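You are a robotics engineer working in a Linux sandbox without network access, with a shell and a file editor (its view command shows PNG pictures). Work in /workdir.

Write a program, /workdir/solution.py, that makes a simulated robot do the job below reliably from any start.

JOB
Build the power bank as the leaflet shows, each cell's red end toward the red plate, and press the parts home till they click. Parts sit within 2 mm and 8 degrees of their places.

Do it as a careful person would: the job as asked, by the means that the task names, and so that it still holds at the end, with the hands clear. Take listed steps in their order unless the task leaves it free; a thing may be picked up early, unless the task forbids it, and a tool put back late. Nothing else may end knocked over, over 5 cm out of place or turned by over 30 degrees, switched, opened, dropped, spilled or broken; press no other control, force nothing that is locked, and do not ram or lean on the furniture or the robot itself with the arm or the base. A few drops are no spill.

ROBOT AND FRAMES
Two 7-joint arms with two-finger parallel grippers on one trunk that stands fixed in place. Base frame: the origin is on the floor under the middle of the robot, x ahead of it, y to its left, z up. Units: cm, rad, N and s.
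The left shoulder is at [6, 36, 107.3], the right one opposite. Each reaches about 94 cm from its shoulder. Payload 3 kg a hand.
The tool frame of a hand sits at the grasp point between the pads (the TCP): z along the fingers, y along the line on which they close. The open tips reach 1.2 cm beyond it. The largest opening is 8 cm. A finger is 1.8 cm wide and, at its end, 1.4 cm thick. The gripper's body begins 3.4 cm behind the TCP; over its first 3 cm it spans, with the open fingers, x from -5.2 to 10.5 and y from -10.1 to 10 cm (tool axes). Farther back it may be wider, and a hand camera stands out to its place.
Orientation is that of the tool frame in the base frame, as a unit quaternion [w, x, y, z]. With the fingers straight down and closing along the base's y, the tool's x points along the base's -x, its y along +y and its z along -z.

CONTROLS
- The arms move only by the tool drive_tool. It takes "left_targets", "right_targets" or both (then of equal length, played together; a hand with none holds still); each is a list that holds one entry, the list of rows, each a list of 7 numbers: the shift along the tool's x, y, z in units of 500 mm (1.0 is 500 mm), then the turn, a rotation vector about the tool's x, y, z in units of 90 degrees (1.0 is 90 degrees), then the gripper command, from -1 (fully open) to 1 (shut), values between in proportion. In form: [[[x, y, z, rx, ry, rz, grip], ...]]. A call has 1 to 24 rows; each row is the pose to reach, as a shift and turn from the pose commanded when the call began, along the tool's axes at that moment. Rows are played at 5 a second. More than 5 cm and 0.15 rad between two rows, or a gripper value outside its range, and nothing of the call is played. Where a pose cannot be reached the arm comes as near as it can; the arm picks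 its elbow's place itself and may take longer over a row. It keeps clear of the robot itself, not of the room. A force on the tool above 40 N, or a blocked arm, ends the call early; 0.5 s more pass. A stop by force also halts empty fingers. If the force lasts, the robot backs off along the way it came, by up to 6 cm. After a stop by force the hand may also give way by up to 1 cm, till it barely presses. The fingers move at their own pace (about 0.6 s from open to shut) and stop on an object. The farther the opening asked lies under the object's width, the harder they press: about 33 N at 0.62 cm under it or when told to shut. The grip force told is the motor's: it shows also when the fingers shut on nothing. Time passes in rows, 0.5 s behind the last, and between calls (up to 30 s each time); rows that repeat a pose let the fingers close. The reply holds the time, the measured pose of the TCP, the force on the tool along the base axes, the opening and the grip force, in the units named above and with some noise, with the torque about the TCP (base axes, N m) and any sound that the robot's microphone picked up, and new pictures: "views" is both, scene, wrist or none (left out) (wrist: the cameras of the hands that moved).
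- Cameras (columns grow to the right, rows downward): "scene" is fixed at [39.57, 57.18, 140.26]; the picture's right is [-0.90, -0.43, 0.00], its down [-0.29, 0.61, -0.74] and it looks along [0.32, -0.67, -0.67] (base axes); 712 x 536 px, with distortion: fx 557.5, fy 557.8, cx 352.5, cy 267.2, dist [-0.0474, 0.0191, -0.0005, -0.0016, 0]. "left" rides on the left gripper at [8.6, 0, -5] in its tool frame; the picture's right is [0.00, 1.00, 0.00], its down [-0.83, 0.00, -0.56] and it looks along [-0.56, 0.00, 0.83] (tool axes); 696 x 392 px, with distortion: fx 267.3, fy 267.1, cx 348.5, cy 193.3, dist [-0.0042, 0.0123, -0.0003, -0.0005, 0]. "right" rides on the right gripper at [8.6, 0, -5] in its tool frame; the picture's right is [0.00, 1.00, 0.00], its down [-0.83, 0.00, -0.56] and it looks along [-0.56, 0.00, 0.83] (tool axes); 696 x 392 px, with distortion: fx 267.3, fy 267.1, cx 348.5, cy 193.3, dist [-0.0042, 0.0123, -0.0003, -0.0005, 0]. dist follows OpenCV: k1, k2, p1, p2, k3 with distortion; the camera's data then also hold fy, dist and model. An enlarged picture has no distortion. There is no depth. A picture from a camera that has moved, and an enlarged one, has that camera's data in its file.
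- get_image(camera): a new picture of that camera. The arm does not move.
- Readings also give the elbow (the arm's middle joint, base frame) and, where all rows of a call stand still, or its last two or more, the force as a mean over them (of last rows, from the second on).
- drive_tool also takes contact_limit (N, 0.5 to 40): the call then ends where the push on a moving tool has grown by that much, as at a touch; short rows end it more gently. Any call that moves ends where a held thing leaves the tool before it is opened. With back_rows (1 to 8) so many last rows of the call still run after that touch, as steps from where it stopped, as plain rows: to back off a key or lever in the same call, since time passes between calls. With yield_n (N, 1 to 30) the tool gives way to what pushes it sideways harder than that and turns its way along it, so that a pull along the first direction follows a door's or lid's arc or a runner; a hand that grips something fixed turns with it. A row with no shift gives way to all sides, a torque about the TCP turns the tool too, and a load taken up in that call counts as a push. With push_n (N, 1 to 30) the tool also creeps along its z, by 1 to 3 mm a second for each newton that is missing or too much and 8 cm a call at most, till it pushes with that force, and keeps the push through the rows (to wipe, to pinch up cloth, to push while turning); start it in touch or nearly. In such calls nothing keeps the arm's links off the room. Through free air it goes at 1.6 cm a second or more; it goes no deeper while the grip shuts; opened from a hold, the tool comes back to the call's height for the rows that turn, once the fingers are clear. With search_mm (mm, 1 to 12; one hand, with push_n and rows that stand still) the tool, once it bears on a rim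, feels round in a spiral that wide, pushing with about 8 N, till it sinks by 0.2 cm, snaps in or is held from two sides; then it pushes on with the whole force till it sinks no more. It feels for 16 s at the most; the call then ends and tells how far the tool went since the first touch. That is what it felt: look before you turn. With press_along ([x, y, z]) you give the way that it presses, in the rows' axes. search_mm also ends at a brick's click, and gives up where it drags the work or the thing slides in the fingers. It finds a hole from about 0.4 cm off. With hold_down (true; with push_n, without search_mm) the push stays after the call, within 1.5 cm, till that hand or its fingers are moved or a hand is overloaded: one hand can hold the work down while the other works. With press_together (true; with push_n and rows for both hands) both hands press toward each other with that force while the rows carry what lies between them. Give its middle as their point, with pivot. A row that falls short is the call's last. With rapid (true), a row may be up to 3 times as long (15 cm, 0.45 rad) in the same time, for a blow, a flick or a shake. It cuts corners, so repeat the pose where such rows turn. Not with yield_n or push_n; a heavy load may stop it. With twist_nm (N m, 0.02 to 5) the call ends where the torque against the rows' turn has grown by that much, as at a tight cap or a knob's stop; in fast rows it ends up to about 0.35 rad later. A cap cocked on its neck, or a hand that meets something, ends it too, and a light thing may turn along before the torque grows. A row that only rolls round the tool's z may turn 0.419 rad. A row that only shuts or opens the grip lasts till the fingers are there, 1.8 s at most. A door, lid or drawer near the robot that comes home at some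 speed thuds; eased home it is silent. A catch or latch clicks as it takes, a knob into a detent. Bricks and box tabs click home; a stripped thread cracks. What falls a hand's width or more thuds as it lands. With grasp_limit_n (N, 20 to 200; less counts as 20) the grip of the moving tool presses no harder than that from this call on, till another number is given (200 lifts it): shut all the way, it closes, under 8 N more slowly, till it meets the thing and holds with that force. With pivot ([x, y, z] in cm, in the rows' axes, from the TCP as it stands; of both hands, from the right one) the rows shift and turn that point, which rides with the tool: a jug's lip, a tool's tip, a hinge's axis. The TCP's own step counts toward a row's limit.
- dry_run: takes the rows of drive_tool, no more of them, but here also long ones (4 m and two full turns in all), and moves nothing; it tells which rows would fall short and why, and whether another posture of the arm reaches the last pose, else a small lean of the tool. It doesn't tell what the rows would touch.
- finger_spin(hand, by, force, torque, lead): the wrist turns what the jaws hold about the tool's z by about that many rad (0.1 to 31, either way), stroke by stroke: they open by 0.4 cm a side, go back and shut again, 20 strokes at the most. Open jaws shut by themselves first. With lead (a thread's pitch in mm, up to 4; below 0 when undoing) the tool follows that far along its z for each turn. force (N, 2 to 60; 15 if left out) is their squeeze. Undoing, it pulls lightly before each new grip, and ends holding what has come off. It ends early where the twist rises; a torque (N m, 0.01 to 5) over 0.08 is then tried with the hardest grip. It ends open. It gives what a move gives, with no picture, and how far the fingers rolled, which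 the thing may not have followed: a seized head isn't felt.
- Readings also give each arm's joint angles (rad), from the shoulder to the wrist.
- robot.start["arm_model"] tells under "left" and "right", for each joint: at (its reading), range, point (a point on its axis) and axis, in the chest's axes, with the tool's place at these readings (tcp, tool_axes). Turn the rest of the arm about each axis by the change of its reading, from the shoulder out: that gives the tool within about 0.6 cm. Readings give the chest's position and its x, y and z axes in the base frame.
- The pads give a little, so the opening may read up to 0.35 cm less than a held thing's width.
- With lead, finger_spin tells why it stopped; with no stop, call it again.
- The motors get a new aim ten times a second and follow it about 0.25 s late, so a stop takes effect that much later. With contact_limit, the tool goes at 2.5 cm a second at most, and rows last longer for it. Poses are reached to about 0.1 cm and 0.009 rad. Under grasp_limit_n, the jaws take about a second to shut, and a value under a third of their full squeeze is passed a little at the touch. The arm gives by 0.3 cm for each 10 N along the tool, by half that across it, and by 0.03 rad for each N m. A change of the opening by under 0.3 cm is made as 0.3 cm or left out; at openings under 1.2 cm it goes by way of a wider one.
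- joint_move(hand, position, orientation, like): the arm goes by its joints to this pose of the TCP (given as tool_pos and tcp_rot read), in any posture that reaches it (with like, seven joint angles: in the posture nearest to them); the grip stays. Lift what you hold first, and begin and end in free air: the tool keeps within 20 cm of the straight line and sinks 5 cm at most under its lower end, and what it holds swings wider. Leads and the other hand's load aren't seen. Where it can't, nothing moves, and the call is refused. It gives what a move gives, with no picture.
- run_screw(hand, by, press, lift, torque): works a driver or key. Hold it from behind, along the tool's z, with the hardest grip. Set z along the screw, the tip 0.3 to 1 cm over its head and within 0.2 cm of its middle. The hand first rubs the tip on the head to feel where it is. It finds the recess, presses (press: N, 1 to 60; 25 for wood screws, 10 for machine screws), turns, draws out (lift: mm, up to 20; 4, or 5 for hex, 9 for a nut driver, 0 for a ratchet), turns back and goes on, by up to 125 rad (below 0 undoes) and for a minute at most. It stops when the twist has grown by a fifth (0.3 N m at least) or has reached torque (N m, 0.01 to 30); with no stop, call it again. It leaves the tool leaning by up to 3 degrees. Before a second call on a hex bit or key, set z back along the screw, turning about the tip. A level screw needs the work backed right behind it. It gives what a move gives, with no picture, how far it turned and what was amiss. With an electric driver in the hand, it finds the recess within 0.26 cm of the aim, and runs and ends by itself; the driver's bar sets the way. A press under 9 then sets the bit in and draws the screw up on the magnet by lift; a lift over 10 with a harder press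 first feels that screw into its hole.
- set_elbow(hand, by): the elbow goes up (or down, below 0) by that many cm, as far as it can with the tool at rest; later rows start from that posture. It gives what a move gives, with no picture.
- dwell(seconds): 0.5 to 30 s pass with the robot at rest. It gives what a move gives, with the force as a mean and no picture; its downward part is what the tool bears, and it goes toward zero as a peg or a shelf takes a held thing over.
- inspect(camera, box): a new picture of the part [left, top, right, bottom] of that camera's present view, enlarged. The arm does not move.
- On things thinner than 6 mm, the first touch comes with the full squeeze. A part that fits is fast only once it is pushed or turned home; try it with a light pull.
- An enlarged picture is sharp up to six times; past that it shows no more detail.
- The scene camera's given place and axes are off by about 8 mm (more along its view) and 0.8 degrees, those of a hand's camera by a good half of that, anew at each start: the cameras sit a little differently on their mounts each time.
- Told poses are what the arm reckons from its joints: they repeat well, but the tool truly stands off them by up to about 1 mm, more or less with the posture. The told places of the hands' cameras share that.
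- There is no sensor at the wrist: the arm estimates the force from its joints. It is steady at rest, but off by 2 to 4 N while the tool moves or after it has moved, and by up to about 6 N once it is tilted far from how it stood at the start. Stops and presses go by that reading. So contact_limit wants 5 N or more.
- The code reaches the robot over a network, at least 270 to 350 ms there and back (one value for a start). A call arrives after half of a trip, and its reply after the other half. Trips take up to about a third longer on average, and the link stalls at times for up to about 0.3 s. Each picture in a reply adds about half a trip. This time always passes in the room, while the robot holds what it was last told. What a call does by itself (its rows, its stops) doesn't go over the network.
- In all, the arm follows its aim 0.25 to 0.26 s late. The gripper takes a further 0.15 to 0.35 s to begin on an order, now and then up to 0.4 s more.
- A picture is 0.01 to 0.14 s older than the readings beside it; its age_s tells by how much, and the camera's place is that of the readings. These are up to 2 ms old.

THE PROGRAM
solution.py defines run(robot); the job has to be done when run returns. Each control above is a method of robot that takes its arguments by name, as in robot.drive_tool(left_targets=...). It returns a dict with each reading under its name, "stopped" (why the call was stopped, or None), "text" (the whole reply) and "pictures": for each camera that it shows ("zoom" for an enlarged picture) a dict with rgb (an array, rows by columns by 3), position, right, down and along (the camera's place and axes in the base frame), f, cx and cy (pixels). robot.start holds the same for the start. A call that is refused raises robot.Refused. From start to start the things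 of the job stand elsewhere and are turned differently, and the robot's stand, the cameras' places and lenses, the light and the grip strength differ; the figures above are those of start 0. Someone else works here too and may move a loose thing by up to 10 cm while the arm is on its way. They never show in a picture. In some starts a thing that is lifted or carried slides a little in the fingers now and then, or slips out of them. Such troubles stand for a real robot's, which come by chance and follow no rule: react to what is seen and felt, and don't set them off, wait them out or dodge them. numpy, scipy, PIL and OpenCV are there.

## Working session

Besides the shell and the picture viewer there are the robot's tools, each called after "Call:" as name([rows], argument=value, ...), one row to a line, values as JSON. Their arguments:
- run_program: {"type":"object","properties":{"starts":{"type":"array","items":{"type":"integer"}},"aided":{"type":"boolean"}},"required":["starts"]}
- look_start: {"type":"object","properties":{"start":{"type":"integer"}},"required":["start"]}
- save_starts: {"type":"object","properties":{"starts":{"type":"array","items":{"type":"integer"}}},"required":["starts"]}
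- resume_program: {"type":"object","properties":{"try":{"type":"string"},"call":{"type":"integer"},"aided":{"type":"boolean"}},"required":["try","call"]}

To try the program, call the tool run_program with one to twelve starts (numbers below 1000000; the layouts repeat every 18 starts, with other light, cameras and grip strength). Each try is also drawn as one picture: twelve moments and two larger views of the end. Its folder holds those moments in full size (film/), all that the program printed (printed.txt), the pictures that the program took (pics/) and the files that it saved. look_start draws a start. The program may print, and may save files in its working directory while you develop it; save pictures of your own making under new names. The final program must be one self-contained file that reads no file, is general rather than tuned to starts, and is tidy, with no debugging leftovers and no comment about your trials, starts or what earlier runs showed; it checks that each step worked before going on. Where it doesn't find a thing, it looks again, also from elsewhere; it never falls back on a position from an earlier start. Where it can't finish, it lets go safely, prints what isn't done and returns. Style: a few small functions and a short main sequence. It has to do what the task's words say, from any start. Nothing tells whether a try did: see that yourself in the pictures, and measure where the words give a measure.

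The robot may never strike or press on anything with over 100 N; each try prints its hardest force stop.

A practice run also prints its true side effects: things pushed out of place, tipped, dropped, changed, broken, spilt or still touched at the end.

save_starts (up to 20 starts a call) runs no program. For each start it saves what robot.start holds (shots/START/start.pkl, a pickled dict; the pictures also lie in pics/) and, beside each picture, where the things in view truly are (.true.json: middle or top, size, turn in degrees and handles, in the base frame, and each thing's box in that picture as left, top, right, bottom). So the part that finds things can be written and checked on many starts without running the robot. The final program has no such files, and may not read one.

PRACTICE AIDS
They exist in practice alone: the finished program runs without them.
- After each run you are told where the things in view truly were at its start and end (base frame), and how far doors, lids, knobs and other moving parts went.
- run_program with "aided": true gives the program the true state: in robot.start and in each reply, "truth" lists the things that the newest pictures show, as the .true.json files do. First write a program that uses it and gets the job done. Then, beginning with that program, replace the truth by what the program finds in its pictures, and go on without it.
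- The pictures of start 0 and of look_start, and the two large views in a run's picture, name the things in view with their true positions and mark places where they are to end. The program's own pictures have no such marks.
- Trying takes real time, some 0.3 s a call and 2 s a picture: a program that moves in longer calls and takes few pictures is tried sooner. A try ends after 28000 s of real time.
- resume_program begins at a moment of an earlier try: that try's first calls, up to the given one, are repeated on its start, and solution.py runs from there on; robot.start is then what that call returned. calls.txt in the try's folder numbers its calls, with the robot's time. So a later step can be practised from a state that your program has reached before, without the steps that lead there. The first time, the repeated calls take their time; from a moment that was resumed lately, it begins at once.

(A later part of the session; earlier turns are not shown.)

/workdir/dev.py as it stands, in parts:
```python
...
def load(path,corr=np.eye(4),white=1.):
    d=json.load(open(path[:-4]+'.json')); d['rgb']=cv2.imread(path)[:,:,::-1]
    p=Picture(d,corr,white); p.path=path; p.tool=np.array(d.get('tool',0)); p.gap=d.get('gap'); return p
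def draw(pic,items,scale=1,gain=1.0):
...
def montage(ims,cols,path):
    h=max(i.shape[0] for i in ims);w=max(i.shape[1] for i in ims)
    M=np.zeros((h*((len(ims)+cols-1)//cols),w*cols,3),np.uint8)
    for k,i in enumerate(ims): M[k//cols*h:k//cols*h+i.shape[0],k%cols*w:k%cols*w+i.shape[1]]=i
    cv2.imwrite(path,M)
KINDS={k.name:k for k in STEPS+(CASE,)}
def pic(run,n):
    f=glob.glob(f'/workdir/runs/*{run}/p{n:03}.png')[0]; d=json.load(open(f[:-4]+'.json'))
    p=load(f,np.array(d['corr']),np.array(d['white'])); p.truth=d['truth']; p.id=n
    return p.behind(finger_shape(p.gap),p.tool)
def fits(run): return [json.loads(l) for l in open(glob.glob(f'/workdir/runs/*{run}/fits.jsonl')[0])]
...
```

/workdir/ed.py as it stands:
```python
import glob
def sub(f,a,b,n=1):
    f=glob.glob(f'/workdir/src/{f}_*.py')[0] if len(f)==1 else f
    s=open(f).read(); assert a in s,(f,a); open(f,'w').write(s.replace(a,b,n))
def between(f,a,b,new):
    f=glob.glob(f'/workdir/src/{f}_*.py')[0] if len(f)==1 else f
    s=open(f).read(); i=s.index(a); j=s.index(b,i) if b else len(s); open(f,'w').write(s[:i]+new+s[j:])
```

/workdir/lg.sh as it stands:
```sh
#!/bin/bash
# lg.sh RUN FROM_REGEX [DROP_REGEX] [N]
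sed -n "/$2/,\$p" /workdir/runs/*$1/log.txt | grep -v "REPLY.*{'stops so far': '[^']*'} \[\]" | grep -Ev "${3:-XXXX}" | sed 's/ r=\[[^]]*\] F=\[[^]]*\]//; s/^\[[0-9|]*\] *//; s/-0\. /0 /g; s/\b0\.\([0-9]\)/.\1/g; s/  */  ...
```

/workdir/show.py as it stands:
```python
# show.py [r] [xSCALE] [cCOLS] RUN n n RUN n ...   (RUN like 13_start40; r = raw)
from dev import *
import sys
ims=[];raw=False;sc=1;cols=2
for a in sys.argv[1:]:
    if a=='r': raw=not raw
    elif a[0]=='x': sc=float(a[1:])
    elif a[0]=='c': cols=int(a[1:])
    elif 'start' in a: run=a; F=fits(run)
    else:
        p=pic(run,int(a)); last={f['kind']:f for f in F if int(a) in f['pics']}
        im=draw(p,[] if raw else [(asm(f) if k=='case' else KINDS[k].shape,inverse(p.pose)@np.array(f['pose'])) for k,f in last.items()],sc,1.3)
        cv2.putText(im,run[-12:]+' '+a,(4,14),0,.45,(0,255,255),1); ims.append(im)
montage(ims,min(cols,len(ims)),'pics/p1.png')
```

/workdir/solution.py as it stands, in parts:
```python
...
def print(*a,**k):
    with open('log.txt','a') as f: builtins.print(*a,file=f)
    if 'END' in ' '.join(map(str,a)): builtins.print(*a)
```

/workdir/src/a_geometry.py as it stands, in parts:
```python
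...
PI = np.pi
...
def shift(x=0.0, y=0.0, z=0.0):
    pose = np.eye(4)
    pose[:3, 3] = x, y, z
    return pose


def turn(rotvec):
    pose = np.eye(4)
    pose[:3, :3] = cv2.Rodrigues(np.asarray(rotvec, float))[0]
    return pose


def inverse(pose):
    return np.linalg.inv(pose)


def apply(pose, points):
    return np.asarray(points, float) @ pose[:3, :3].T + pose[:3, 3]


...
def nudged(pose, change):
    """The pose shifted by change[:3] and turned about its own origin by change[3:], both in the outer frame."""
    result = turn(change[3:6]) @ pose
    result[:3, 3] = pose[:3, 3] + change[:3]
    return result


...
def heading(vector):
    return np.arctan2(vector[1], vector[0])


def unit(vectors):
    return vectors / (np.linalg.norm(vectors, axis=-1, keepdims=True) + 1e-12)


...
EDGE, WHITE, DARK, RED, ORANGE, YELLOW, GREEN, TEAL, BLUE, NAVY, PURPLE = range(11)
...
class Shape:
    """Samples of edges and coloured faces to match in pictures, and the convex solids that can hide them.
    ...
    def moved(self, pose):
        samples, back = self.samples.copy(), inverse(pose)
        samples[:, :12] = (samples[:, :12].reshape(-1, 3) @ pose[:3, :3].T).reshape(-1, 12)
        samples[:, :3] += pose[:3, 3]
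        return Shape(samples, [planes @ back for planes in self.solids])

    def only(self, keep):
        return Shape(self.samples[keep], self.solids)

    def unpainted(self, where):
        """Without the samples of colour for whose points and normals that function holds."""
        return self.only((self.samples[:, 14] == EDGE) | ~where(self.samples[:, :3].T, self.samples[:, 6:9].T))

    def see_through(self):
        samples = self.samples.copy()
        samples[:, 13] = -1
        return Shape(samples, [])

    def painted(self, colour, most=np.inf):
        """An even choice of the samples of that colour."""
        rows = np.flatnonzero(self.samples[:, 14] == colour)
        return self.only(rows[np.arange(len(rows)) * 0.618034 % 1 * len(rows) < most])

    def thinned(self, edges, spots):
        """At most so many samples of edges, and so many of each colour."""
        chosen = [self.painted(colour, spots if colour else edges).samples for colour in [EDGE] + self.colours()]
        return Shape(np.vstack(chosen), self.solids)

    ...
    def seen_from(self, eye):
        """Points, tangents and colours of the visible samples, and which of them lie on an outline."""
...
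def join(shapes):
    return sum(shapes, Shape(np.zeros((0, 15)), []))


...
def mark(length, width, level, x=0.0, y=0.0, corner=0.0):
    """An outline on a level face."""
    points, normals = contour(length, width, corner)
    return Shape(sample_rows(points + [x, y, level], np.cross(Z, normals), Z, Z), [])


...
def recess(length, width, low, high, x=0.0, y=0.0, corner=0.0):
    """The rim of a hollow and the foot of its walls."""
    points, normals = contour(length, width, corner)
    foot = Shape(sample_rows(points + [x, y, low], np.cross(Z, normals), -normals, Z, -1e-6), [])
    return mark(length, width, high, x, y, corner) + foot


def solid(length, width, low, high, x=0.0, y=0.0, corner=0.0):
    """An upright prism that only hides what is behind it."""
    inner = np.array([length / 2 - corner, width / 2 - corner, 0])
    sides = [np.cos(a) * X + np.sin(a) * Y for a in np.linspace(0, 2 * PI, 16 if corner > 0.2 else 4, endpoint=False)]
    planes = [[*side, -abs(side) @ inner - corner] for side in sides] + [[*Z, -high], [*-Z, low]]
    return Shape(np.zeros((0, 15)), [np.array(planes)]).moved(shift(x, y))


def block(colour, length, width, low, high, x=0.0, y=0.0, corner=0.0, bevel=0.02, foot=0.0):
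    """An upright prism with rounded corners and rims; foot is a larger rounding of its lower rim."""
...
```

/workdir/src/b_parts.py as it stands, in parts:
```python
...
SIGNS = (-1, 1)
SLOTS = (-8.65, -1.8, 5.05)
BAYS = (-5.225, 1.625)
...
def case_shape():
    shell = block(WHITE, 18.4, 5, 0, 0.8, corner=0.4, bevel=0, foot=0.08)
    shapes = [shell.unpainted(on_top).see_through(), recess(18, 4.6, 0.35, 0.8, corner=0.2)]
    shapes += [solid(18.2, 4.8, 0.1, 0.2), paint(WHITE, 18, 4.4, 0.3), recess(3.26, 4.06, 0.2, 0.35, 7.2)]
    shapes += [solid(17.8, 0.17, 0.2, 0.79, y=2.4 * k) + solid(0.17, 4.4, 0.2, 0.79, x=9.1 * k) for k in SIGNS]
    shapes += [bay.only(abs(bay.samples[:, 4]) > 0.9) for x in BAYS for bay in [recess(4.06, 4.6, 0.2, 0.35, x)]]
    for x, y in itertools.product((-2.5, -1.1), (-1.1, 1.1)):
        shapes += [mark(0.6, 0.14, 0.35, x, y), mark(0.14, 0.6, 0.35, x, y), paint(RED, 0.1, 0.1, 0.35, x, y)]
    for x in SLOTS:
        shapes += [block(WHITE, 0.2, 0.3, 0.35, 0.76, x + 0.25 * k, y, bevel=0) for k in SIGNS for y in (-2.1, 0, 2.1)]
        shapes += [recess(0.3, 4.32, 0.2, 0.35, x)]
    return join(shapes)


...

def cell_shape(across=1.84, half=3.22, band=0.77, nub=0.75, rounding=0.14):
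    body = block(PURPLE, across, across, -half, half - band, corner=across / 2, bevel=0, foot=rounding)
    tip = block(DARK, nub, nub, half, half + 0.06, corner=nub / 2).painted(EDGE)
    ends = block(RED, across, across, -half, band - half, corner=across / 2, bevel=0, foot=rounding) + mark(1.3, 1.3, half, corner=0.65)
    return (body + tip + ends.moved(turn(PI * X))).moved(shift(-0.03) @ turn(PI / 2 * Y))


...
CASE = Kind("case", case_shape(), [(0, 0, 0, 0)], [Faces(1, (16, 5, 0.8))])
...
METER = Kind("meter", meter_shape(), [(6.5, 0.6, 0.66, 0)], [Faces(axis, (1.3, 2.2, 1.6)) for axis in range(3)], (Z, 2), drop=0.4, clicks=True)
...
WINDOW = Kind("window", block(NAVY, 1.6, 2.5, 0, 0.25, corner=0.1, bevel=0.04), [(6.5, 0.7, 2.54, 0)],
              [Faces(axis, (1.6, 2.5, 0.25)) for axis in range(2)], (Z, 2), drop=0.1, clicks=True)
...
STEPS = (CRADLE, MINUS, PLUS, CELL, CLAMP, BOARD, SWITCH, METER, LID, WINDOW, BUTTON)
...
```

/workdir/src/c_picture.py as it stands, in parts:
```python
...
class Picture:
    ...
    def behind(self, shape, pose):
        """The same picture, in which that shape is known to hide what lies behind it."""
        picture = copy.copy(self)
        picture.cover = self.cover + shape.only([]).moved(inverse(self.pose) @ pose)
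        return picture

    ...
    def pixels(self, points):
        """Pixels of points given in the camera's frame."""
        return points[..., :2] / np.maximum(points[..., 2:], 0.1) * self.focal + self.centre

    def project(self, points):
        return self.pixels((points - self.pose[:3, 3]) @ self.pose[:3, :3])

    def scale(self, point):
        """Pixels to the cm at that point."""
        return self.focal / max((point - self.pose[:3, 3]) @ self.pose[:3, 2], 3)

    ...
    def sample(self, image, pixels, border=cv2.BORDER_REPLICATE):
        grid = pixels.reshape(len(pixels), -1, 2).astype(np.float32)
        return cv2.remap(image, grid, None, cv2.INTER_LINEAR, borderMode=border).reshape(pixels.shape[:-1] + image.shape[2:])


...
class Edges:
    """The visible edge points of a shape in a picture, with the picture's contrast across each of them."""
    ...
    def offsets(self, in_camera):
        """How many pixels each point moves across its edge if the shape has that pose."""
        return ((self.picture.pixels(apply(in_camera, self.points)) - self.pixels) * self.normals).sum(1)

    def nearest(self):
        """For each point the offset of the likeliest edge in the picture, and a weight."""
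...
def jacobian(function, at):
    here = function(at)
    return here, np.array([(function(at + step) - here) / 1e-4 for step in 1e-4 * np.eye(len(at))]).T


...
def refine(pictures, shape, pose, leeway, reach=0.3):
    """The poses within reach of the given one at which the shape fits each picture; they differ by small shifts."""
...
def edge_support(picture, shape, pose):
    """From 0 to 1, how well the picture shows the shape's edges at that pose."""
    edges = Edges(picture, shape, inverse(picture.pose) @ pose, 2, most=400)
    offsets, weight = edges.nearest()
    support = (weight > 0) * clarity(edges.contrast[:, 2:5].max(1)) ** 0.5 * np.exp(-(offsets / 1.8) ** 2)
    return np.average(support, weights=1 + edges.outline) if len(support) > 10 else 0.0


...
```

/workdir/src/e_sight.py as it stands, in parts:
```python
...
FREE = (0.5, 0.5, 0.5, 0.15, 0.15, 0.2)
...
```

View /workdir/pics/p1.png

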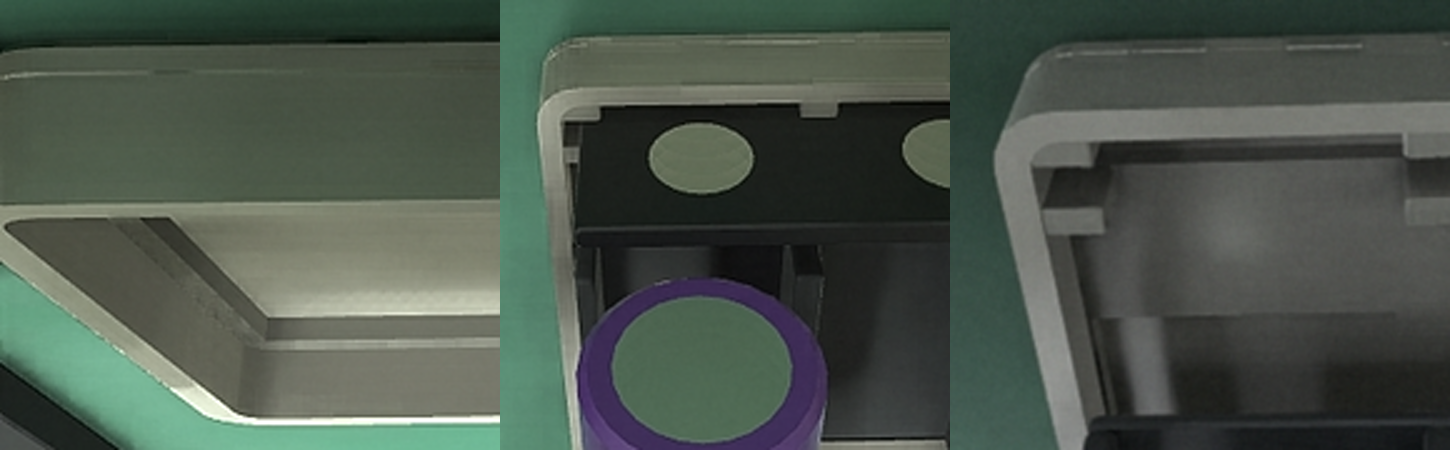

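```bash
cd /workdir && cat > dims.py <<'E'
from dev import *
def fitdims(make,p0,views,its=4,prior=.05,lee=(.3,.3,.3,.02,.02,.05)):
    """views: [picture,pose]; make(**p)->shape"""
    names=list(p0); p=np.array([p0[k] for k in names],float); q0=p.copy()
    for it in range(its):
        mk=lambda p:make(**dict(zip(names,p))).painted(EDGE)
        S=mk(p); D=[]
        for k in range(len(p)):
            for h in (1e-4,-1e-4):
                T=mk(p+h*np.eye(len(p))[k])
                if T.samples.shape==S.samples.shape: break
            D.append((T.samples-S.samples)/h)
        D=np.array(D); H=np.eye(len(p))/prior**2; g=-(p-q0)/prior**2; sup=[]
        tag=Shape(S.samples.copy(),S.solids); tag.samples[:,14]=np.arange(len(S.samples))
        for v in views:
            pic_,pose=v; v[1]=pose=refine([pic_],S,pose,lee,0.06)[0]; C=inverse(pic_.pose)@pose; eye=inverse(C)[:3,3]
            e=Edges(pic_,S,C,4 if it<2 else 3,3000)
            if len(e.points)<20: continue
            o,w=e.nearest(); sup.append(edge_support(pic_,S,pose))
            P,_,idx,_=tag.seen_from(eye); from scipy.spatial import cKDTree
            idx=idx[cKDTree(P).query(e.points)[1]].astype(int)
            out=unit(e.points-S.samples[idx,:3]); dP=D[:,idx,:3]+D[:,idx,12:13]*out
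            Jp=np.array([((pic_.pixels(apply(C,e.points+1e-4*d))-e.pixels)*e.normals).sum(1)/1e-4 for d in dP]).T
            Jq=jacobian(lambda n:e.offsets(inverse(pic_.pose)@nudged(pose,n)),np.zeros(6))[1]
            W=w/(1+(o/1.5)**2)**2/9
            A=Jq.T*W@Jq+np.diag(np.array(lee)**-2.); B=Jp.T*W@Jq
            H+=Jp.T*W@Jp-B@np.linalg.solve(A,B.T); g+=Jp.T@(W*o)-B@np.linalg.solve(A,Jq.T@(W*o))
        p=p+1.4*np.linalg.solve(H,g)
        if it in (0,its-1): print(f'sup {np.mean(sup):.3f}',' '.join(f'{k}={x:.3f}' for k,x in zip(names,p)),flush=True)
    print('sd',np.sqrt(np.diag(inverse(H))).round(3)); return dict(zip(names,p))
def records(kind,tags,runs='019_'):
    for d in sorted(glob.glob(f'runs/{runs}*')):
        r=d[5:]; F=fits(r)
        for k,f in enumerate(F):
            if f['kind']==kind and f['tag'][:4] in tags: yield r,f,F[k-1]
def covered(r,f,prev):
    p=pic(r,f['pics'][-1])
    if prev['tag']=='held' and prev['pics']==f['pics']: return p.behind(KINDS[prev['kind']].shape,np.array(prev['pose'])),True
    k,s=[(k,s) for k in STEPS for s in k.seats][len(f['fitted'])]
    return p.behind(k.shape,np.array(f['before'])@s),False
E
cat > t_d1.py <<'E'
from dims import *
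def mk(L,W,H,corner,bevel,foot,iL,iW,ic,floor,low,bx,bL,bW,bay,post,pw,pt,pd,py,slot,seam,z0):
    shell = block(WHITE, L, W, z0, H, corner=corner, bevel=abs(bevel), foot=foot)
    shapes = [shell.unpainted(on_top).see_through(), recess(iL, iW, floor, H, corner=ic)]
    shapes += [solid(18.2, 4.8, 0.1, 0.17), recess(bL, bW, low, floor, bx)]
    shapes += [solid(17.8, 0.15, 0.2, 0.77, y=2.4 * k) + solid(0.15, 4.4, 0.2, 0.77, x=9.1 * k) for k in SIGNS]
    shapes += [b.only(abs(b.samples[:, 4]) > 0.9) for x in BAYS for b in [recess(bay, 4.6, low, floor, x)]]
    for x, y in itertools.product((-2.5, -1.1), (-1.1, 1.1)):
        shapes += [mark(0.6, 0.14, floor, x, y), mark(0.14, 0.6, floor, x, y)]
    for x in SLOTS:
        shapes += [block(WHITE, pt, pw, floor, post, x + pd * k, y, bevel=0) for k in SIGNS for y in (-py, 0, py)]
        shapes += [recess(slot, 4.32, low, floor, x)]
    return join(shapes)
V=[]
for r,f,prev in records('case',['trac']):
    if len(f['fitted'])<5 and f['score']>.6:
        p,_=covered(r,f,prev); pose=np.array(f['pose'])
        for k,s in f['fitted']: p=p.behind(KINDS[k].shape,pose@np.array(s))
        V.append([p,pose])
print(len(V))
P=dict(L=18.4,W=5,corner=.4,bevel=.01,foot=.08,iL=18,iW=4.6,ic=.2,floor=.35,low=.2,bx=7.2,bL=3.26,bW=4.06,bay=4.06,post=.76,pw=.3,pt=.2,pd=.25,py=2.1,slot=.3,z0=0)
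fitdims(lambda **k:mk(H=.8,seam=0,**k),P,V,5,lee=(.3,.3,.3,.005,.005,.05))
E
time python3 t_d1.py
```

```text
121
sup 0.336 L=18.380 W=4.997 corner=0.375 bevel=-0.003 foot=0.034 iL=17.996 iW=4.596 ic=0.199 floor=0.368 low=0.221 bx=7.194 bL=3.256 bW=4.053 bay=4.074 post=0.765 pw=0.309 pt=0.197 pd=0.246 py=2.098 slot=0.292 z0=0.024
sup 0.355 L=18.373 W=4.984 corner=0.349 bevel=-0.006 foot=0.109 iL=17.987 iW=4.575 ic=0.192 floor=0.409 low=0.272 bx=7.184 bL=3.253 bW=4.050 bay=4.118 post=0.777 pw=0.345 pt=0.197 pd=0.243 py=2.106 slot=0.287 z0=0.022
sd [0.006 0.005 0.013 0.009 0.028 0.006 0.004 0.026 0.003 0.006 0.003 0.006 0.008 0.004 0.004 0.003 0.003 0.001 0.002 0.003 0.018]
real	0m38.977s
user	0m37.903s
sys	0m0.627s
```

```bash
cd /workdir && sed '/^fitdims/d' t_d1.py > t_d1b.py && cat >> t_d1b.py <<'E'
S=mk(H=.8,seam=0,**P)
print(np.array([[edge_support(p,CASE.shape,q),edge_support(p,S,q)] for p,q in V[:24]]).T.round(2))
montage([draw(p,[(S,inverse(p.pose)@q)],.75,1.3) for p,q in V[0:3]],3,'pics/p1.png')
E
python3 t_d1b.py
```

```text
121
[[0.83 0.75 0.81 0.8  0.75 0.77 0.82 0.79 0.85 0.75 0.86 0.84 0.86 0.83 0.83 0.87 0.84 0.86 0.85 0.86 0.82 0.81 0.81 0.83]
 [0.31 0.19 0.24 0.3  0.31 0.23 0.35 0.32 0.35 0.22 0.3  0.28 0.34 0.21 0.29 0.34 0.3  0.2  0.42 0.27 0.35 0.27 0.33 0.28]]
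```

```bash
cd /workdir && sed -i 's/    return join(shapes)/    return join(shapes).moved(shift(z=-.4))/' t_d1.py && cat > t_d2.py <<'E'
from dims import *
def views(kind,n=70):
    V=[]
    for r,f,prev in records(kind,['exam','pick','held']):
        if f['score']>.45: V+=[[pic(r,m),np.array(f['pose'])] for m in f['pics']]
    V=V[::1+len(V)//n]
    for v in V: v[1]=refine([v[0]],KINDS[kind].shape,v[1],FREE,.15)[0]
    print(kind,len(V)); return V
def cell(across,band,nub,rounding,disc,half=3.22):
    body = block(PURPLE, across, across, -half, half - band, corner=across / 2, bevel=0, foot=rounding)
    tip = block(DARK, nub, nub, half, half + 0.06, corner=nub / 2).painted(EDGE)
    ends = block(RED, across, across, -half, band - half, corner=across / 2, bevel=0, foot=rounding) + mark(disc, disc, half, corner=disc/2)
    return (body + tip + ends.moved(turn(PI * X))).moved(shift(-0.03) @ turn(PI / 2 * Y))
if __name__=='__main__':
    fitdims(cell,dict(across=1.84,band=.77,nub=.75,rounding=.14,disc=1.3),views('cell'),5)
E
python3 t_d1.py & python3 t_d2.py; wait
```

```text
cell 65
sup 0.905 across=1.834 band=0.781 nub=0.794 rounding=0.157 disc=1.290
sup 0.912 across=1.832 band=0.785 nub=0.796 rounding=0.163 disc=1.285
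sd [0.002 0.004 0.009 0.007 0.009]
121
sup 0.812 L=18.411 W=5.013 corner=0.423 bevel=-0.016 foot=0.087 iL=17.986 iW=4.586 ic=0.223 floor=0.355 low=0.203 bx=7.199 bL=3.249 bW=4.059 bay=4.046 post=0.772 pw=0.328 pt=0.195 pd=0.250 py=2.113 slot=0.294 z0=0.007
sup 0.837 L=18.411 W=5.011 corner=0.420 bevel=-0.011 foot=0.083 iL=17.986 iW=4.586 ic=0.220 floor=0.356 low=0.203 bx=7.198 bL=3.250 bW=4.053 bay=4.048 post=0.777 pw=0.346 pt=0.191 pd=0.250 py=2.123 slot=0.294 z0=0.008
sd [0.005 0.003 0.007 0.005 0.012 0.005 0.002 0.015 0.002 0.003 0.002 0.004 0.006 0.002 0.002 0.002 0.002 0.001 0.001 0.002 0.007]
```

```bash
cd /workdir && python3 - <<'E'
from ed import *
sub('b','block(WHITE, 0.2, 0.3, 0.35, 0.76, x + 0.25 * k, y, bevel=0) for k in SIGNS for y in (-2.1, 0, 2.1)]','block(WHITE, 0.2, 0.35, 0.35, 0.78, x + 0.25 * k, y, bevel=0) for k in SIGNS for y in (-2.12, 0, 2.12)]')
sub('b','across=1.84, half=3.22, band=0.77, nub=0.75, rounding=0.14','across=1.83, half=3.22, band=0.78, nub=0.8, rounding=0.16')
E
cat > t_rel.py <<'E'
from dims import *
import sys,collections
def tru(d,name,at):
    c=[np.array(t['centre']) for t in d if name.split()[0] in t['name'] and np.linalg.norm(np.array(t['centre'])-at)<1]
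    return at-c[0] if c else np.full(3,np.nan)
if __name__=='__main__':
  R=collections.defaultdict(list)
  for r,f,prev in records('case',['trac'],sys.argv[1]):
    if prev['tag']=='held' and prev['pics']==f['pics']:
        d=json.load(open(f"runs/{r}/p{f['pics'][0]:03}.json")); T=np.array(d['tool']); Q=turn(heading(T[:3,0])*Z)[:3,:3]
        H,C=np.array(prev['pose']),np.array(f['pose']); k=KINDS[prev['kind']]
        a,b=tru(d['truth'],k.name,H[:3,3])@Q,tru(d['truth'],'case',C[:3,3])@Q
        low=last==(r,f['pics'][0]-1) if 'last' in globals() else False; last=(r,f['pics'][0]) if not low else None
        R[k.name[-5:]+f" {d['gap']:.0f}",low].append(np.r_[a,b,a-b])
  np.set_printoptions(precision=0)
  for k in sorted(R):
    A=np.array(R[k])*100; print(*k,len(A),'mean',np.nanmean(A,0).round().astype(int),'sd',np.nanstd(A,0).round().astype(int),'max',np.nanmax(abs(A),0)[6:].round().astype(int))
E
python3 t_rel.py 019_ | sed 's/  */ /g'
```

```text
board 3 False 6 mean [ 5 -1 -2 5 -3 0 0 1 -3] sd [6 3 5 4 3 6 8 4 5] max [15 7 9]
board 3 True 6 mean [ 3 0 -4 4 -2 -1 -1 3 -4] sd [6 3 5 3 3 7 6 5 5] max [12 7 11]
cell 2 False 13 mean [ -7 -2 -9 7 -1 3 -14 -1 -12] sd [12 4 14 4 8 5 10 9 11] max [39 20 41]
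cell 2 True 13 mean [-3 -2 -7 5 -1 2 -9 -1 -9] sd [12 5 10 5 5 6 11 5 6] max [35 8 20]
cell 6 False 13 mean [ -5 -3 -6 7 -1 2 -12 -2 -8] sd [5 4 9 5 5 5 6 3 7] max [23 6 18]
cell 6 True 13 mean [ -2 -2 -5 8 -2 3 -10 0 -7] sd [6 6 8 4 5 6 6 4 6] max [18 7 17]
clamp 1 False 5 mean [ 2 2 2 5 3 5 -3 -1 -3] sd [4 5 6 4 4 5 5 5 4] max [ 9 7 10]
clamp 1 True 5 mean [ 3 3 -2 4 3 3 -2 0 -5] sd [1 2 6 4 4 6 4 3 2] max [6 5 8]
clamp 4 False 7 mean [ 2 -2 -3 1 -3 -3 1 1 -1] sd [5 4 6 5 3 5 7 5 7] max [16 7 13]
clamp 4 True 7 mean [-1 0 -5 -1 -4 -3 0 3 -2] sd [3 4 5 4 3 5 3 4 6] max [ 5 11 10]
indow 1 False 2 mean [-9223372036854775808 -9223372036854775808 -9223372036854775808 4 5 5 -9223372036854775808 -9223372036854775808
 -9223372036854775808] sd [-9223372036854775808 -9223372036854775808 -9223372036854775808 2 1 1 -9223372036854775808 -9223372036854775808
 -9223372036854775808] max [-9223372036854775808 -9223372036854775808 -9223372036854775808]
indow 1 True 2 mean [-9223372036854775808 -9223372036854775808 -9223372036854775808 1 6 4 -9223372036854775808 -9223372036854775808
 -9223372036854775808] sd [-9223372036854775808 -9223372036854775808 -9223372036854775808 2 1 0 -9223372036854775808 -9223372036854775808
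 -9223372036854775808] max [-9223372036854775808 -9223372036854775808 -9223372036854775808]
indow 2 False 2 mean [-9223372036854775808 -9223372036854775808 -9223372036854775808 -4 -3 -5 -9223372036854775808 -9223372036854775808
 -9223372036854775808] sd [-9223372036854775808 -9223372036854775808 -9223372036854775808 3 3 1 -9223372036854775808 -9223372036854775808
 -9223372036854775808] max [-9223372036854775808 -9223372036854775808 -9223372036854775808]
indow 2 True 2 mean [-9223372036854775808 -9223372036854775808 -9223372036854775808 -3 -3 -2 -9223372036854775808 -9223372036854775808
 -9223372036854775808] sd [-9223372036854775808 -9223372036854775808 -9223372036854775808 3 5 0 -9223372036854775808 -9223372036854775808
 -9223372036854775808] max [-9223372036854775808 -9223372036854775808 -9223372036854775808]
lid 5 False 5 mean [ 6 2 -3 4 0 4 2 2 -8] sd [1 5 5 2 6 5 2 7 8] max [ 5 13 20]
meter 1 False 5 mean [ 2 2 -3 5 2 1 -3 0 -5] sd [6 3 5 5 2 4 8 4 7] max [12 6 16]
meter 1 True 5 mean [ 1 1 -3 6 3 2 -4 -1 -5] sd [5 6 3 6 2 3 9 6 6] max [15 9 13]
plate 0 False 20 mean [-2 -2 -2 2 -1 1 -4 -1 -3] sd [ 6 5 10 4 5 5 7 4 8] max [18 13 20]
plate 0 True 20 mean [-1 -3 -3 -3 -2 -1 2 -1 -2] sd [ 5 5 7 9 5 7 10 4 6] max [24 8 14]
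radle 0 False 12 mean [ 4 -1 -3 3 -1 3 1 1 -6] sd [5 4 5 5 5 5 7 3 4] max [21 5 14]
radle 0 True 12 mean [ 2 -1 -1 2 -2 3 0 1 -5] sd [4 3 8 5 5 5 5 4 5] max [13 9 12]
utton 1 False 4 mean [-9223372036854775808 -9223372036854775808 -9223372036854775808 5 2 3 -9223372036854775808 -9223372036854775808
 -9223372036854775808] sd [-9223372036854775808 -9223372036854775808 -9223372036854775808 2 5 6 -9223372036854775808 -9223372036854775808
 -9223372036854775808] max [-9223372036854775808 -9223372036854775808 -9223372036854775808]
utton 1 True 4 mean [-9223372036854775808 -9223372036854775808 -9223372036854775808 4 4 2 -9223372036854775808 -9223372036854775808
 -9223372036854775808] sd [-9223372036854775808 -9223372036854775808 -9223372036854775808 1 3 5 -9223372036854775808 -9223372036854775808
 -9223372036854775808] max [-9223372036854775808 -9223372036854775808 -9223372036854775808]
witch 1 False 5 mean [ -5 -5 -3 5 -2 5 -10 -3 -7] sd [4 4 5 2 5 7 3 4 3] max [13 9 12]
witch 1 True 5 mean [ -9 -2 -2 4 -3 3 -12 1 -5] sd [3 5 4 2 6 7 3 2 4] max [17 3 8]/workdir/t_rel.py:17: RuntimeWarning: Mean of empty slice
  A=np.array(R[k])*100; print(*k,len(A),'mean',np.nanmean(A,0).round().astype(int),'sd',np.nanstd(A,0).round().astype(int),'max',np.nanmax(abs(A),0)[6:].round().astype(int))
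/workdir/t_rel.py:17: RuntimeWarning: invalid value encountered in cast
  A=np.array(R[k])*100; print(*k,len(A),'mean',np.nanmean(A,0).round().astype(int),'sd',np.nanstd(A,0).round().astype(int),'max',np.nanmax(abs(A),0)[6:].round().astype(int))
numpy/lib/_nanfunctions_impl.py:2015: RuntimeWarning: Degrees of freedom <= 0 for slice.
  var = nanvar(a, axis=axis, dtype=dtype, out=out, ddof=ddof,
/workdir/t_rel.py:17: RuntimeWarning: All-NaN slice encountered
  A=np.array(R[k])*100; print(*k,len(A),'mean',np.nanmean(A,0).round().astype(int),'sd',np.nanstd(A,0).round().astype(int),'max',np.nanmax(abs(A),0)[6:].round().astype(int))
```

```bash
cd /workdir && cat > t_dep.py <<'E'
from t_rel import *
from multiprocessing import Pool
mode=sys.argv[1]
def one(name):
    k=KINDS[name]; o=name[-6:]
    for tags in (['exam'],['pick'],['held']) if name!='case' else (['trac'],):
        R=[]
        recs=[x for x in records(name,tags) if x[1]['score']>.45]
        for r,f,prev in recs[::1+len(recs)//(22 if name!='case' else 70)]:
            p=pic(r,f['pics'][-1]) if name!='case' else covered(r,f,prev)[0]
            if mode!='sqrt':
                g=float(mode); p.smooth=cv2.GaussianBlur(255*(p.rgb/255)**g,(0,0),.9); p.grain=.15+np.median(np.linalg.norm(np.gradient(p.smooth[::3],axis=1),axis=2))
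            q=refine([p],k.shape if name!='case' else asm(f),np.array(f['pose']),(1,1,1,.03,.03,.03),.1)[0]; e=tru(p.truth,name,q[:3,3]); v=q[:3,3]-p.pose[:3,3]
            if np.isfinite(e[0]): R.append((e@v/(v@v)*100,p.scale(q[:3,3]),np.linalg.norm(v)))
        if R: R=np.array(R); o+=f" | {tags[0]} {len(R)} {np.median(R[:,0]):+.1f}%±{R[:,0].std():.1f} sc{R[:,1].mean():.0f} d{R[:,2].mean():.0f}"
    return o
with Pool(2) as P: print(*P.map(one,[k for k in KINDS if k not in('window','button')],1),sep='\n')
E
python3 t_dep.py sqrt; python3 t_dep.py 1
```

```text
cradle | exam 12 +0.0%±0.4 sc40 d17 | pick 12 +0.0%±0.4 sc67 d12 | held 12 -0.1%±0.5 sc50 d10
 plate | exam 14 -0.3%±0.6 sc54 d17 | pick 11 -0.9%±0.9 sc64 d12 | held 14 -0.1%±0.9 sc47 d11
 plate | exam 8 -0.8%±0.5 sc54 d17 | pick 6 -0.7%±0.4 sc62 d12 | held 12 -0.2%±0.7 sc50 d11
cell | exam 13 -0.2%±0.3 sc43 d18 | pick 13 -0.4%±0.5 sc61 d12 | held 18 -0.3%±1.1 sc52 d11
clamp | exam 16 -0.3%±0.7 sc49 d17 | pick 15 -0.3%±0.9 sc69 d12 | held 12 +0.1%±0.7 sc55 d11
board | exam 6 -0.3%±0.2 sc45 d17 | pick 6 -0.5%±0.4 sc74 d13 | held 11 -0.0%±0.4 sc61 d12
switch | exam 16 -0.2%±0.4 sc59 d16 | pick 9 -0.4%±0.8 sc75 d12 | held 8 +0.4%±0.6 sc69 d10
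meter | exam 16 -0.6%±0.7 sc52 d16 | pick 12 -0.8%±0.5 sc75 d12 | held 10 -0.8%±0.5 sc61 d11
lid | exam 7 +0.0%±0.4 sc16 d20 | pick 6 -0.3%±0.5 sc24 d12 | held 10 -0.3%±0.4 sc28 d10
case | trac 64 -0.2%±0.5 sc41 d17
cradle | exam 12 +0.0%±0.4 sc40 d17 | pick 12 +0.0%±0.4 sc67 d12 | held 12 -0.1%±0.5 sc50 d10
 plate | exam 14 -0.3%±0.7 sc54 d17 | pick 11 -1.0%±0.9 sc64 d12 | held 14 -0.5%±0.9 sc47 d11
 plate | exam 8 -0.7%±0.4 sc54 d17 | pick 6 -0.7%±0.4 sc62 d12 | held 12 -0.4%±0.7 sc51 d11
cell | exam 13 -0.2%±0.3 sc43 d18 | pick 13 -0.4%±0.4 sc61 d12 | held 18 -0.3%±1.1 sc52 d11
clamp | exam 16 -0.3%±0.7 sc49 d17 | pick 15 -0.3%±0.9 sc69 d12 | held 12 +0.1%±0.7 sc55 d11
board | exam 6 -0.3%±0.2 sc45 d17 | pick 6 -0.5%±0.4 sc74 d13 | held 11 -0.1%±0.4 sc61 d12
switch | exam 16 -0.2%±0.5 sc59 d16 | pick 9 -0.5%±0.8 sc75 d12 | held 8 +0.3%±0.5 sc69 d10
meter | exam 16 -0.5%±0.7 sc52 d16 | pick 12 -0.7%±0.5 sc75 d12 | held 10 -0.7%±0.5 sc61 d11
lid | exam 7 +0.0%±0.4 sc16 d20 | pick 6 -0.3%±0.5 sc24 d12 | held 10 -0.3%±0.4 sc28 d10
case | trac 64 -0.2%±0.5 sc41 d17
```

```bash
cd /workdir && cat > t_trk.py <<'E'
from t_rel import *
from multiprocessing import Pool
recs=[x for k,x in enumerate(records('case',['trac'])) if x[1]['score']<.62 or k%6==0]
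def lev(f,r):
    B=np.array(f['before']); z=np.array(fits(r)[0]['case'])[2,3]; return shift(*B[:2,3],z)@turn(heading(B[:3,0])*Z)
def multi(p,S,q,lee,offs,reach=.3):
    return max((refine([p],S,shift(*o)@q,lee,reach)[0] for o in offs),key=lambda t:edge_support(p,S,t))
def one(x):
    r,f,prev=x; p,h=covered(*x); S=asm(f); q=lev(f,r); out=[]
    A=(.2,.2,.1,.003,.003,.03); B=(.2,.2,.1,.01,.01,.03); O=[0*X]+[.15*k*q[:3,a] for k in SIGNS for a in (0,1)]
    for g in (lambda:multi(p,S,q,A,[0*X]),lambda:multi(p,S,q,B,[0*X]),lambda:multi(p,S,q,A,O),lambda:multi(p,S,q,A,O,.15),lambda:multi(p,S,q,B,O,.15),lambda:multi(p,S,q,(.2,.2,.04,.005,.005,.03),O,.15)):
        t=g(); out.append([edge_support(p,S,t),np.linalg.norm(tru(p.truth,'case',t[:3,3]))])
    return out
with Pool(2) as P: R=np.array(P.map(one,recs))
print(len(R),'sup',R[...,0].mean(0),'<.5',(R[...,0]<.5).sum(0),'<.6',(R[...,0]<.6).sum(0),'err',np.nanmean(R[...,1],0),(R[...,1]>.2).sum(0))
for x,a in zip(recs,R):
    if a[4,0]<.58: print(x[0][-2:],x[1]['pics'],len(x[1]['fitted']),a[:,0].round(2))
E
time python3 t_trk.py
```

```text
84 sup [0.704 0.707 0.762 0.756 0.758 0.757] <.5 [8 8 0 0 0 0] <.6 [17 17  3  4  4  3] err [0.106 0.106 0.104 0.101 0.103 0.103] [2 2 4 2 2 2]
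78 [18] 0 [0.53 0.54 0.8  0.53 0.54 0.85]
85 [113] 12 [0.57 0.58 0.57 0.57 0.58 0.57]
real	2m48.666s
user	5m8.092s
sys	0m16.410s
```

```bash
cd /workdir && ./lg.sh 19_start78 "PART clamp 9 call 434" "find_case|SURVEY|feel pick|press_home" 36; python3 show.py x0.55 c4 19_start78 104 105 106 107
```

```text
PART clamp 9 call 434
examine(.88) up=[.02 0. 1.] clamp p[92, 93] s=.92 dw=[.07 .05 -.03] r=[.5 -1. .4] true_err=[-.02 .04 -.04]
plan clamp at [64.78 -2.66 73.56] right cost=7.5 w=1.4 g=[0 0 1.58] pitch=[0. 0.] drop=.0 goal=[58.5 6.58 74.87] up=1.00 (1.7s)
pick clamp p[94] s=.85 dw=[.03 -.02 -.01] r=[.9 .1 0.] true_err=[.01 .02 -.05]
REPLY 445 stopped in row 8 (right hand): the held thing left the tool; the commanded pose {} []
Trying again: the right arm was stopped: stopped in row 8 (right hand): the held thing left the tool; the commanded pose is now the measured one
PART clamp 9 call 471
examine(.81) up=[.01 0. -1.] clamp p[99, 100] s=.68 dw=[-.2 -.09 -.01] r=[-179.9 0. -1.3] true_err=[-.09 -.23 -.66]
plan clamp at [63.11 3.37 73.54] none (.0s)
plan clamp at [63.11 3.37 73.54] left cost=29.1 w=4.46 g=[1.37 0. -.97] pitch=[-29. 45.] drop=.0 goal=[46.75 2.75 73.86] up=-.26 (.7s)
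pick clamp p[101] s=.66 dw=[-.03 .07 .02] r=[.5 -1. 0.] true_err=[-.11 -.17 -.64]
feel lower #486 from [-.01 -.03 1.45] end [0. .03 .06] gap=4.34
examine(.88) up=[.08 0. 1.] clamp p[102, 103] s=.79 dw=[-.17 -.02 0] r=[.5 -4.8 -.2] true_err=[-.04 .06 .02]
plan clamp at [71.26 -1.84 73.62] right cost=20.1 w=1.4 g=[0. -1.9 1.58] pitch=[0. 0.] drop=.0 goal=[58.54 6.67 74.87] up=1.00 (1.1s)
pick clamp p[104] s=.69 dw=[.01 -.13 -.03] r=[.1 0 -.2] true_err=[-.04 -.07 -.01]
held clamp p[105] s=.77 dw=[0. .01 0] r=[-.3 .3 .9] true_err=[-.05 -.06 -.06]
track case p[105] s=.72 dw=[.08 -.03 -.08] r=[0. 0 0.] true_err=[-.06 .02 -.04]
held clamp p[106] s=.77 dw=[0 -.02 -.01] r=[-.1 .3 .3] true_err=[-.02 -.03 -.12]
track case p[106] s=.73 dw=[.03 0. -.03] r=[0 0 .1] true_err=[-.03 .02 -.07]
feel lower #510 from [0 -.04 1.19] end [.08 .07 .19] gap=1.3
REPLY 520 None {'heard': 'snap'} []
press #521 F=[7.8, 16.5, 21.9, .8] moved [-.08 -.08 -.05]
track case p[107] s=.59 dw=[.04 .06 .08] r=[0 0. -.8] true_err=[.01 -.02 .02]
track case p[108] s=.72 dw=[-.03 -.02 0] r=[0. 0. -0.] true_err=[-.01 -.04 .02]
seated clamp p[107, 108] s=.92 dw=[-.01 0 .01] r=[-.1 .7 6.4] true_err=[-.08 -.02 -.05]
PART clamp 10 call 526
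examine(.68) up=[-1. 0. -.01] clamp p[109, 110] s=.76 dw=[.27 -.01 -.22] r=[-22.2 -1.5 -178.3] true_err=[-.08 .04 -.01]
plan clamp at [47.02 2.74 73.69] none (.0s)
plan clamp at [47.02 2.74 73.69] right cost=6.1 w=4.46 g=[-1.1 0 .64] pitch=[-31. 45.] drop=.0 goal=[46.75 2.75 73.76] up=.97 (.4s)
pick clamp p[111] s=.90 dw=[.01 -.08 -.04] r=[0 -.3 .1] true_err=[-.06 -.04 -.05]
feel lower #540 from [-.05 -.03 1.48] end [.01 .02 .04] gap=4.4
examine(.76) up=[-.03 0 1.] clamp p[112, 113] s=.93 dw=[-.02 .21 -.27] r=[-.1 -13.5 .6] true_err=[-.07 -.04 -.06]
plan clamp at [46.73 2.96 73.54] right cost=1.4 w=4.46 g=[0 0. 1.11] pitch=[-1. -0.] drop=.0 goal=[58.8 -.17 74.84] up=1.00 (.1s)
pick clamp p[114] s=.87 dw=[0 .02 -.02] r=[0 .1 -.1] true_err=[-.07 -.02 -.08]
held clamp p[115] s=.88 dw=[.04 .03 0.] r=[-.1 -.2 -.1] true_err=[-.08 .03 -.15]
track case p[115] s=.75 dw=[-.02 0 -.03] r=[0 0. -0.] true_err=[-.03 -.04 -.02]
```

View /workdir/pics/p1.png

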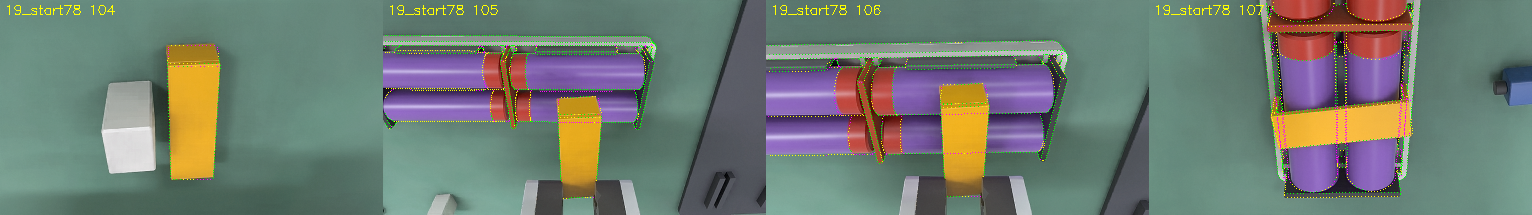

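```bash
cd /workdir && ./lg.sh 19_start78 "PART plus plate 4 call 230" "find_case|SURVEY|press_home" 12;  ./lg.sh 19_start72 "PART plus plate 4" "find_case|SURVEY" 16; ./lg.sh 19_start72 "PART cell 8" "find_case|press_home" 3; ./lg.sh 19_start72 "SURVEY" "find_case|press_home" 1; ./lg.sh 19_start43 "PART meter" "feel|track|held|none" 14
```

```text
PART plus plate 4 call 230
examine(.70) up=[.06 -.01 1.] plus plate p[50, 51] s=.69 dw=[.27 .13 -.05] r=[-.2 -.1 -.7] true_err=[-.03 .08 -.09]
plan plus plate at [68.17 22.38 74.31] left cost=2.5 w=.24 g=[0 0 1.65] pitch=[0 0.] drop=.0 goal=[58.64 3.39 74.18] up=1.00 (.4s)
pick plus plate p[52] s=.69 dw=[.01 .02 0.] r=[0 -.8 1.1] true_err=[-.03 .09 -.09]
feel pick #239 from [-.02 .01 1.84] end [.02 -.06 -.04] gap=.84
held plus plate p[53] s=.78 dw=[.01 -.1 0] r=[-.1 -.6 .2] true_err=[.03 .01 -.1]
track case p[53] s=.72 dw=[.09 .04 -.01] r=[0. 0 .2] true_err=[-.03 .03 .03]
held plus plate p[54] s=.72 dw=[0. .02 0.] r=[0 -.5 .1] true_err=[.02 .04 -.03]
track case p[54] s=.66 dw=[.01 .01 -.01] r=[0 0. -0.] true_err=[-.03 .04 .01]
feel lower #250 from [-.04 .03 .92] end [0 -.01 0] gap=.12
press #261 F=[5.7, 15.7, 20.7, 24.9, -.6] moved [-.02 .11 0.]
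track case p[55] s=.66 dw=[-.05 -.06 0.] r=[0 0. .1] true_err=[.03 -.02 .02]
PART plus plate 4 call 257
examine(1.00) up=[.03 0 1.] plus plate p[53, 54] s=.46 dw=[.11 .39 -.15] r=[0. -1.6 1.6] true_err=[-.02 -.07 .02]
plan plus plate at [78.78 9.63 74.52] left cost=5.9 w=.24 g=[0 .62 1.51] pitch=[-23. -23.] drop=.0 goal=[69.21 -10.67 74.25] up=1.00 (.3s)
pick plus plate p[55] s=.88 dw=[-.06 .01 -.01] r=[.1 1.8 0] true_err=[-.08 -.06 .01]
feel pick #267 from [0. .01 1.79] end [.03 .02 .02] gap=.79
held plus plate p[56] s=.95 dw=[-.01 .02 0] r=[-.3 -.3 .8] true_err=[-.09 -.04 .01]
track case p[56] s=.75 dw=[.05 -.02 .01] r=[0 0 .2] true_err=[-.07 .01 .01]
held plus plate p[57] s=.87 dw=[.02 .03 0.] r=[.4 .1 0.] true_err=[-.1 .03 .01]
track case p[57] s=.73 dw=[.12 .02 -.03] r=[0. 0 0.] true_err=[.04 .03 -.02]
feel lower #278 from [.02 -.02 .81] end [-.01 -.04 .23] gap=.13
feel lower #280 from [-.08 .01 .12] end [.06 .04 .09] gap=.13
feel press_home #286 from [.01 .07 1.46] end [.05 -.04 -.04] gap=.0
feel press_home #287 from [.05 -.04 1.16] end [-.01 .01 .77] gap=.0
press #292 F=[9.9, 17.7, 21.6, 25.4, 1.2] moved [-.01 -.01 .01]
track case p[58] s=.23 dw=[0. 0. 0.] r=[0. 0 -0.] true_err=[-.16 -.07 -.02]
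Trying again: the case is not where it was
PART cell 8 call 476
Trying again: no cell was found
SURVEY p 96 level 73.13 case [69.38 -12.33 73.53] lid .88@50,-21 | cell .86@89,12 | board .61@68,-28 | clamp .92@79,-4 .87@86,-5 | meter .58@84,-34 .53@70,-17 | window .6
SURVEY p 14 level 73.13 case [68.93 -12.4 73.53] lid .81@51,-21 | cell .90@62,-2 .87@61,26 .86@89,12 .84@54,3 | cradle .91@60,-15 .82@80,-16 .48@89,53 | board .67@68,-28 
PART meter 13 call 534
examine(.95) up=[-1. -.02 -.01] meter p[109, 110] s=.87 dw=[.04 .07 -.12] r=[.2 .7 -1.5] true_err=[-.03 0 -.02]
plan meter at [56.47 -1.1 75.38] right cost=18.4 w=1.6 g=[-1.05 0. 0] pitch=[-1. -0.] drop=.0 goal=[44.5 2.75 75.42] up=.00 (.4s)
pick meter p[111] s=.87 dw=[-.05 .02 .02] r=[.2 -.1 .1] true_err=[-.09 .02 -.01]
examine(.87) up=[-1. 0. .02] meter p[112, 113] s=.72 dw=[.07 .07 -.12] r=[179.1 -.2 -2.] true_err=[-.03 .02 -.05]
plan meter at [44.57 2.82 75.35] right cost=5.5 w=2.2 g=[-1. 0 .58] pitch=[-29. 45.] drop=.0 goal=[44.5 2.75 75.71] up=.97 (.4s)
pick meter p[114] s=.68 dw=[-.02 .02 .02] r=[0 .3 0] true_err=[-.05 .03 -.02]
examine(.72) up=[-.04 .01 -1.] meter p[115, 116] s=.77 dw=[-.1 .51 -.2] r=[.2 162.7 .7] true_err=[0 -.04 -.04]
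plan meter at [44.4 3.26 75.56] right cost=23.0 w=1.3 g=[0 .94 -.94] pitch=[44. -30.] drop=.0 goal=[44.5 2.75 76.04] up=-.26 (.6s)
pick meter p[117] s=.66 dw=[-.02 -.02 -.01] r=[-.2 -.5 .5] true_err=[-.02 -.06 -.05]
examine(.77) up=[0. 1. -.01] meter p[118, 119] s=.70 dw=[.58 -.06 -.24] r=[-14.5 -2.4 .4] true_err=[-.02 -.01 .04]
plan meter at [45.08 2.69 75.84] right cost=5.2 w=1.3 g=[0 .8 .8] pitch=[45. -30.] drop=.0 goal=[54.75 4. 75.83] up=.97 (.4s)
pick meter p[120] s=.80 dw=[.03 .04 .01] r=[.2 1. -.4] true_err=[0. .03 .06]
examine(.70) up=[0 .01 1.] meter p[121, 122] s=.82 dw=[.06 -.16 -.44] r=[-14.4 .4 1.6] true_err=[.01 .04 -.06]
```

```bash
cd /workdir && python3 show.py x0.55 c4 19_start43 112 113 114 109 && cat > t_col.py <<'E'
from t_rel import *
def vals(p,k,q):
    pts,_,c,_=k.shape.thinned(0,150).seen_from(apply(inverse(q),p.pose[:3,3])); hsv=cv2.cvtColor(cv2.GaussianBlur(p.rgb,(0,0),.9),cv2.COLOR_RGB2HSV)
    return {int(u):p.sample(hsv,p.project(apply(q,pts[c==u]))) for u in set(c)}
np.set_printoptions(precision=2,linewidth=250)
D=[];Wt=[]
for r,f,prev in records('meter',['exam','pick','seat']):
    if r[-2:]=='43' and 111<f['pics'][0]<115: continue
    for n in f['pics']:
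        v=vals(pic(r,n),METER,np.array(f['pose']))
        if DARK in v: D.append(np.median(v[DARK],0))
        if WHITE in v: Wt.append(np.percentile(v[WHITE],20,0)*[1,0,1]+np.percentile(v[WHITE],80,0)*[0,1,0])
q=[0,5,25,50,75,95,100]
print('display',np.percentile(D,q,0).T[1:],'\nwhite',np.percentile(Wt,q,0).T[1:])
D=[np.median(vals(pic(r,n),WINDOW,np.array(f['pose']))[NAVY],0) for r,f,prev in records('window',['exam','pick']) for n in f['pics']]
print('window',np.percentile(D,q,0).T)
E
python3 t_col.py
```

```text
display [[  0.03   0.07   0.15   0.23   0.34   0.61   0.67]
 [ 13.18  15.46  33.94  39.94  46.75  56.19 101.99]] 
white [[  0.01   0.01   0.05   0.06   0.08   0.38   0.5 ]
 [ 65.19  68.39  83.55 105.16 122.69 182.62 207.89]]
window [[219.15 220.02 224.41 225.16 225.96 227.74 227.88]
 [  0.11   0.12   0.16   0.19   0.23   0.33   0.36]
 [ 39.2   40.89  47.97  52.77  57.4   60.49  62.02]]
```

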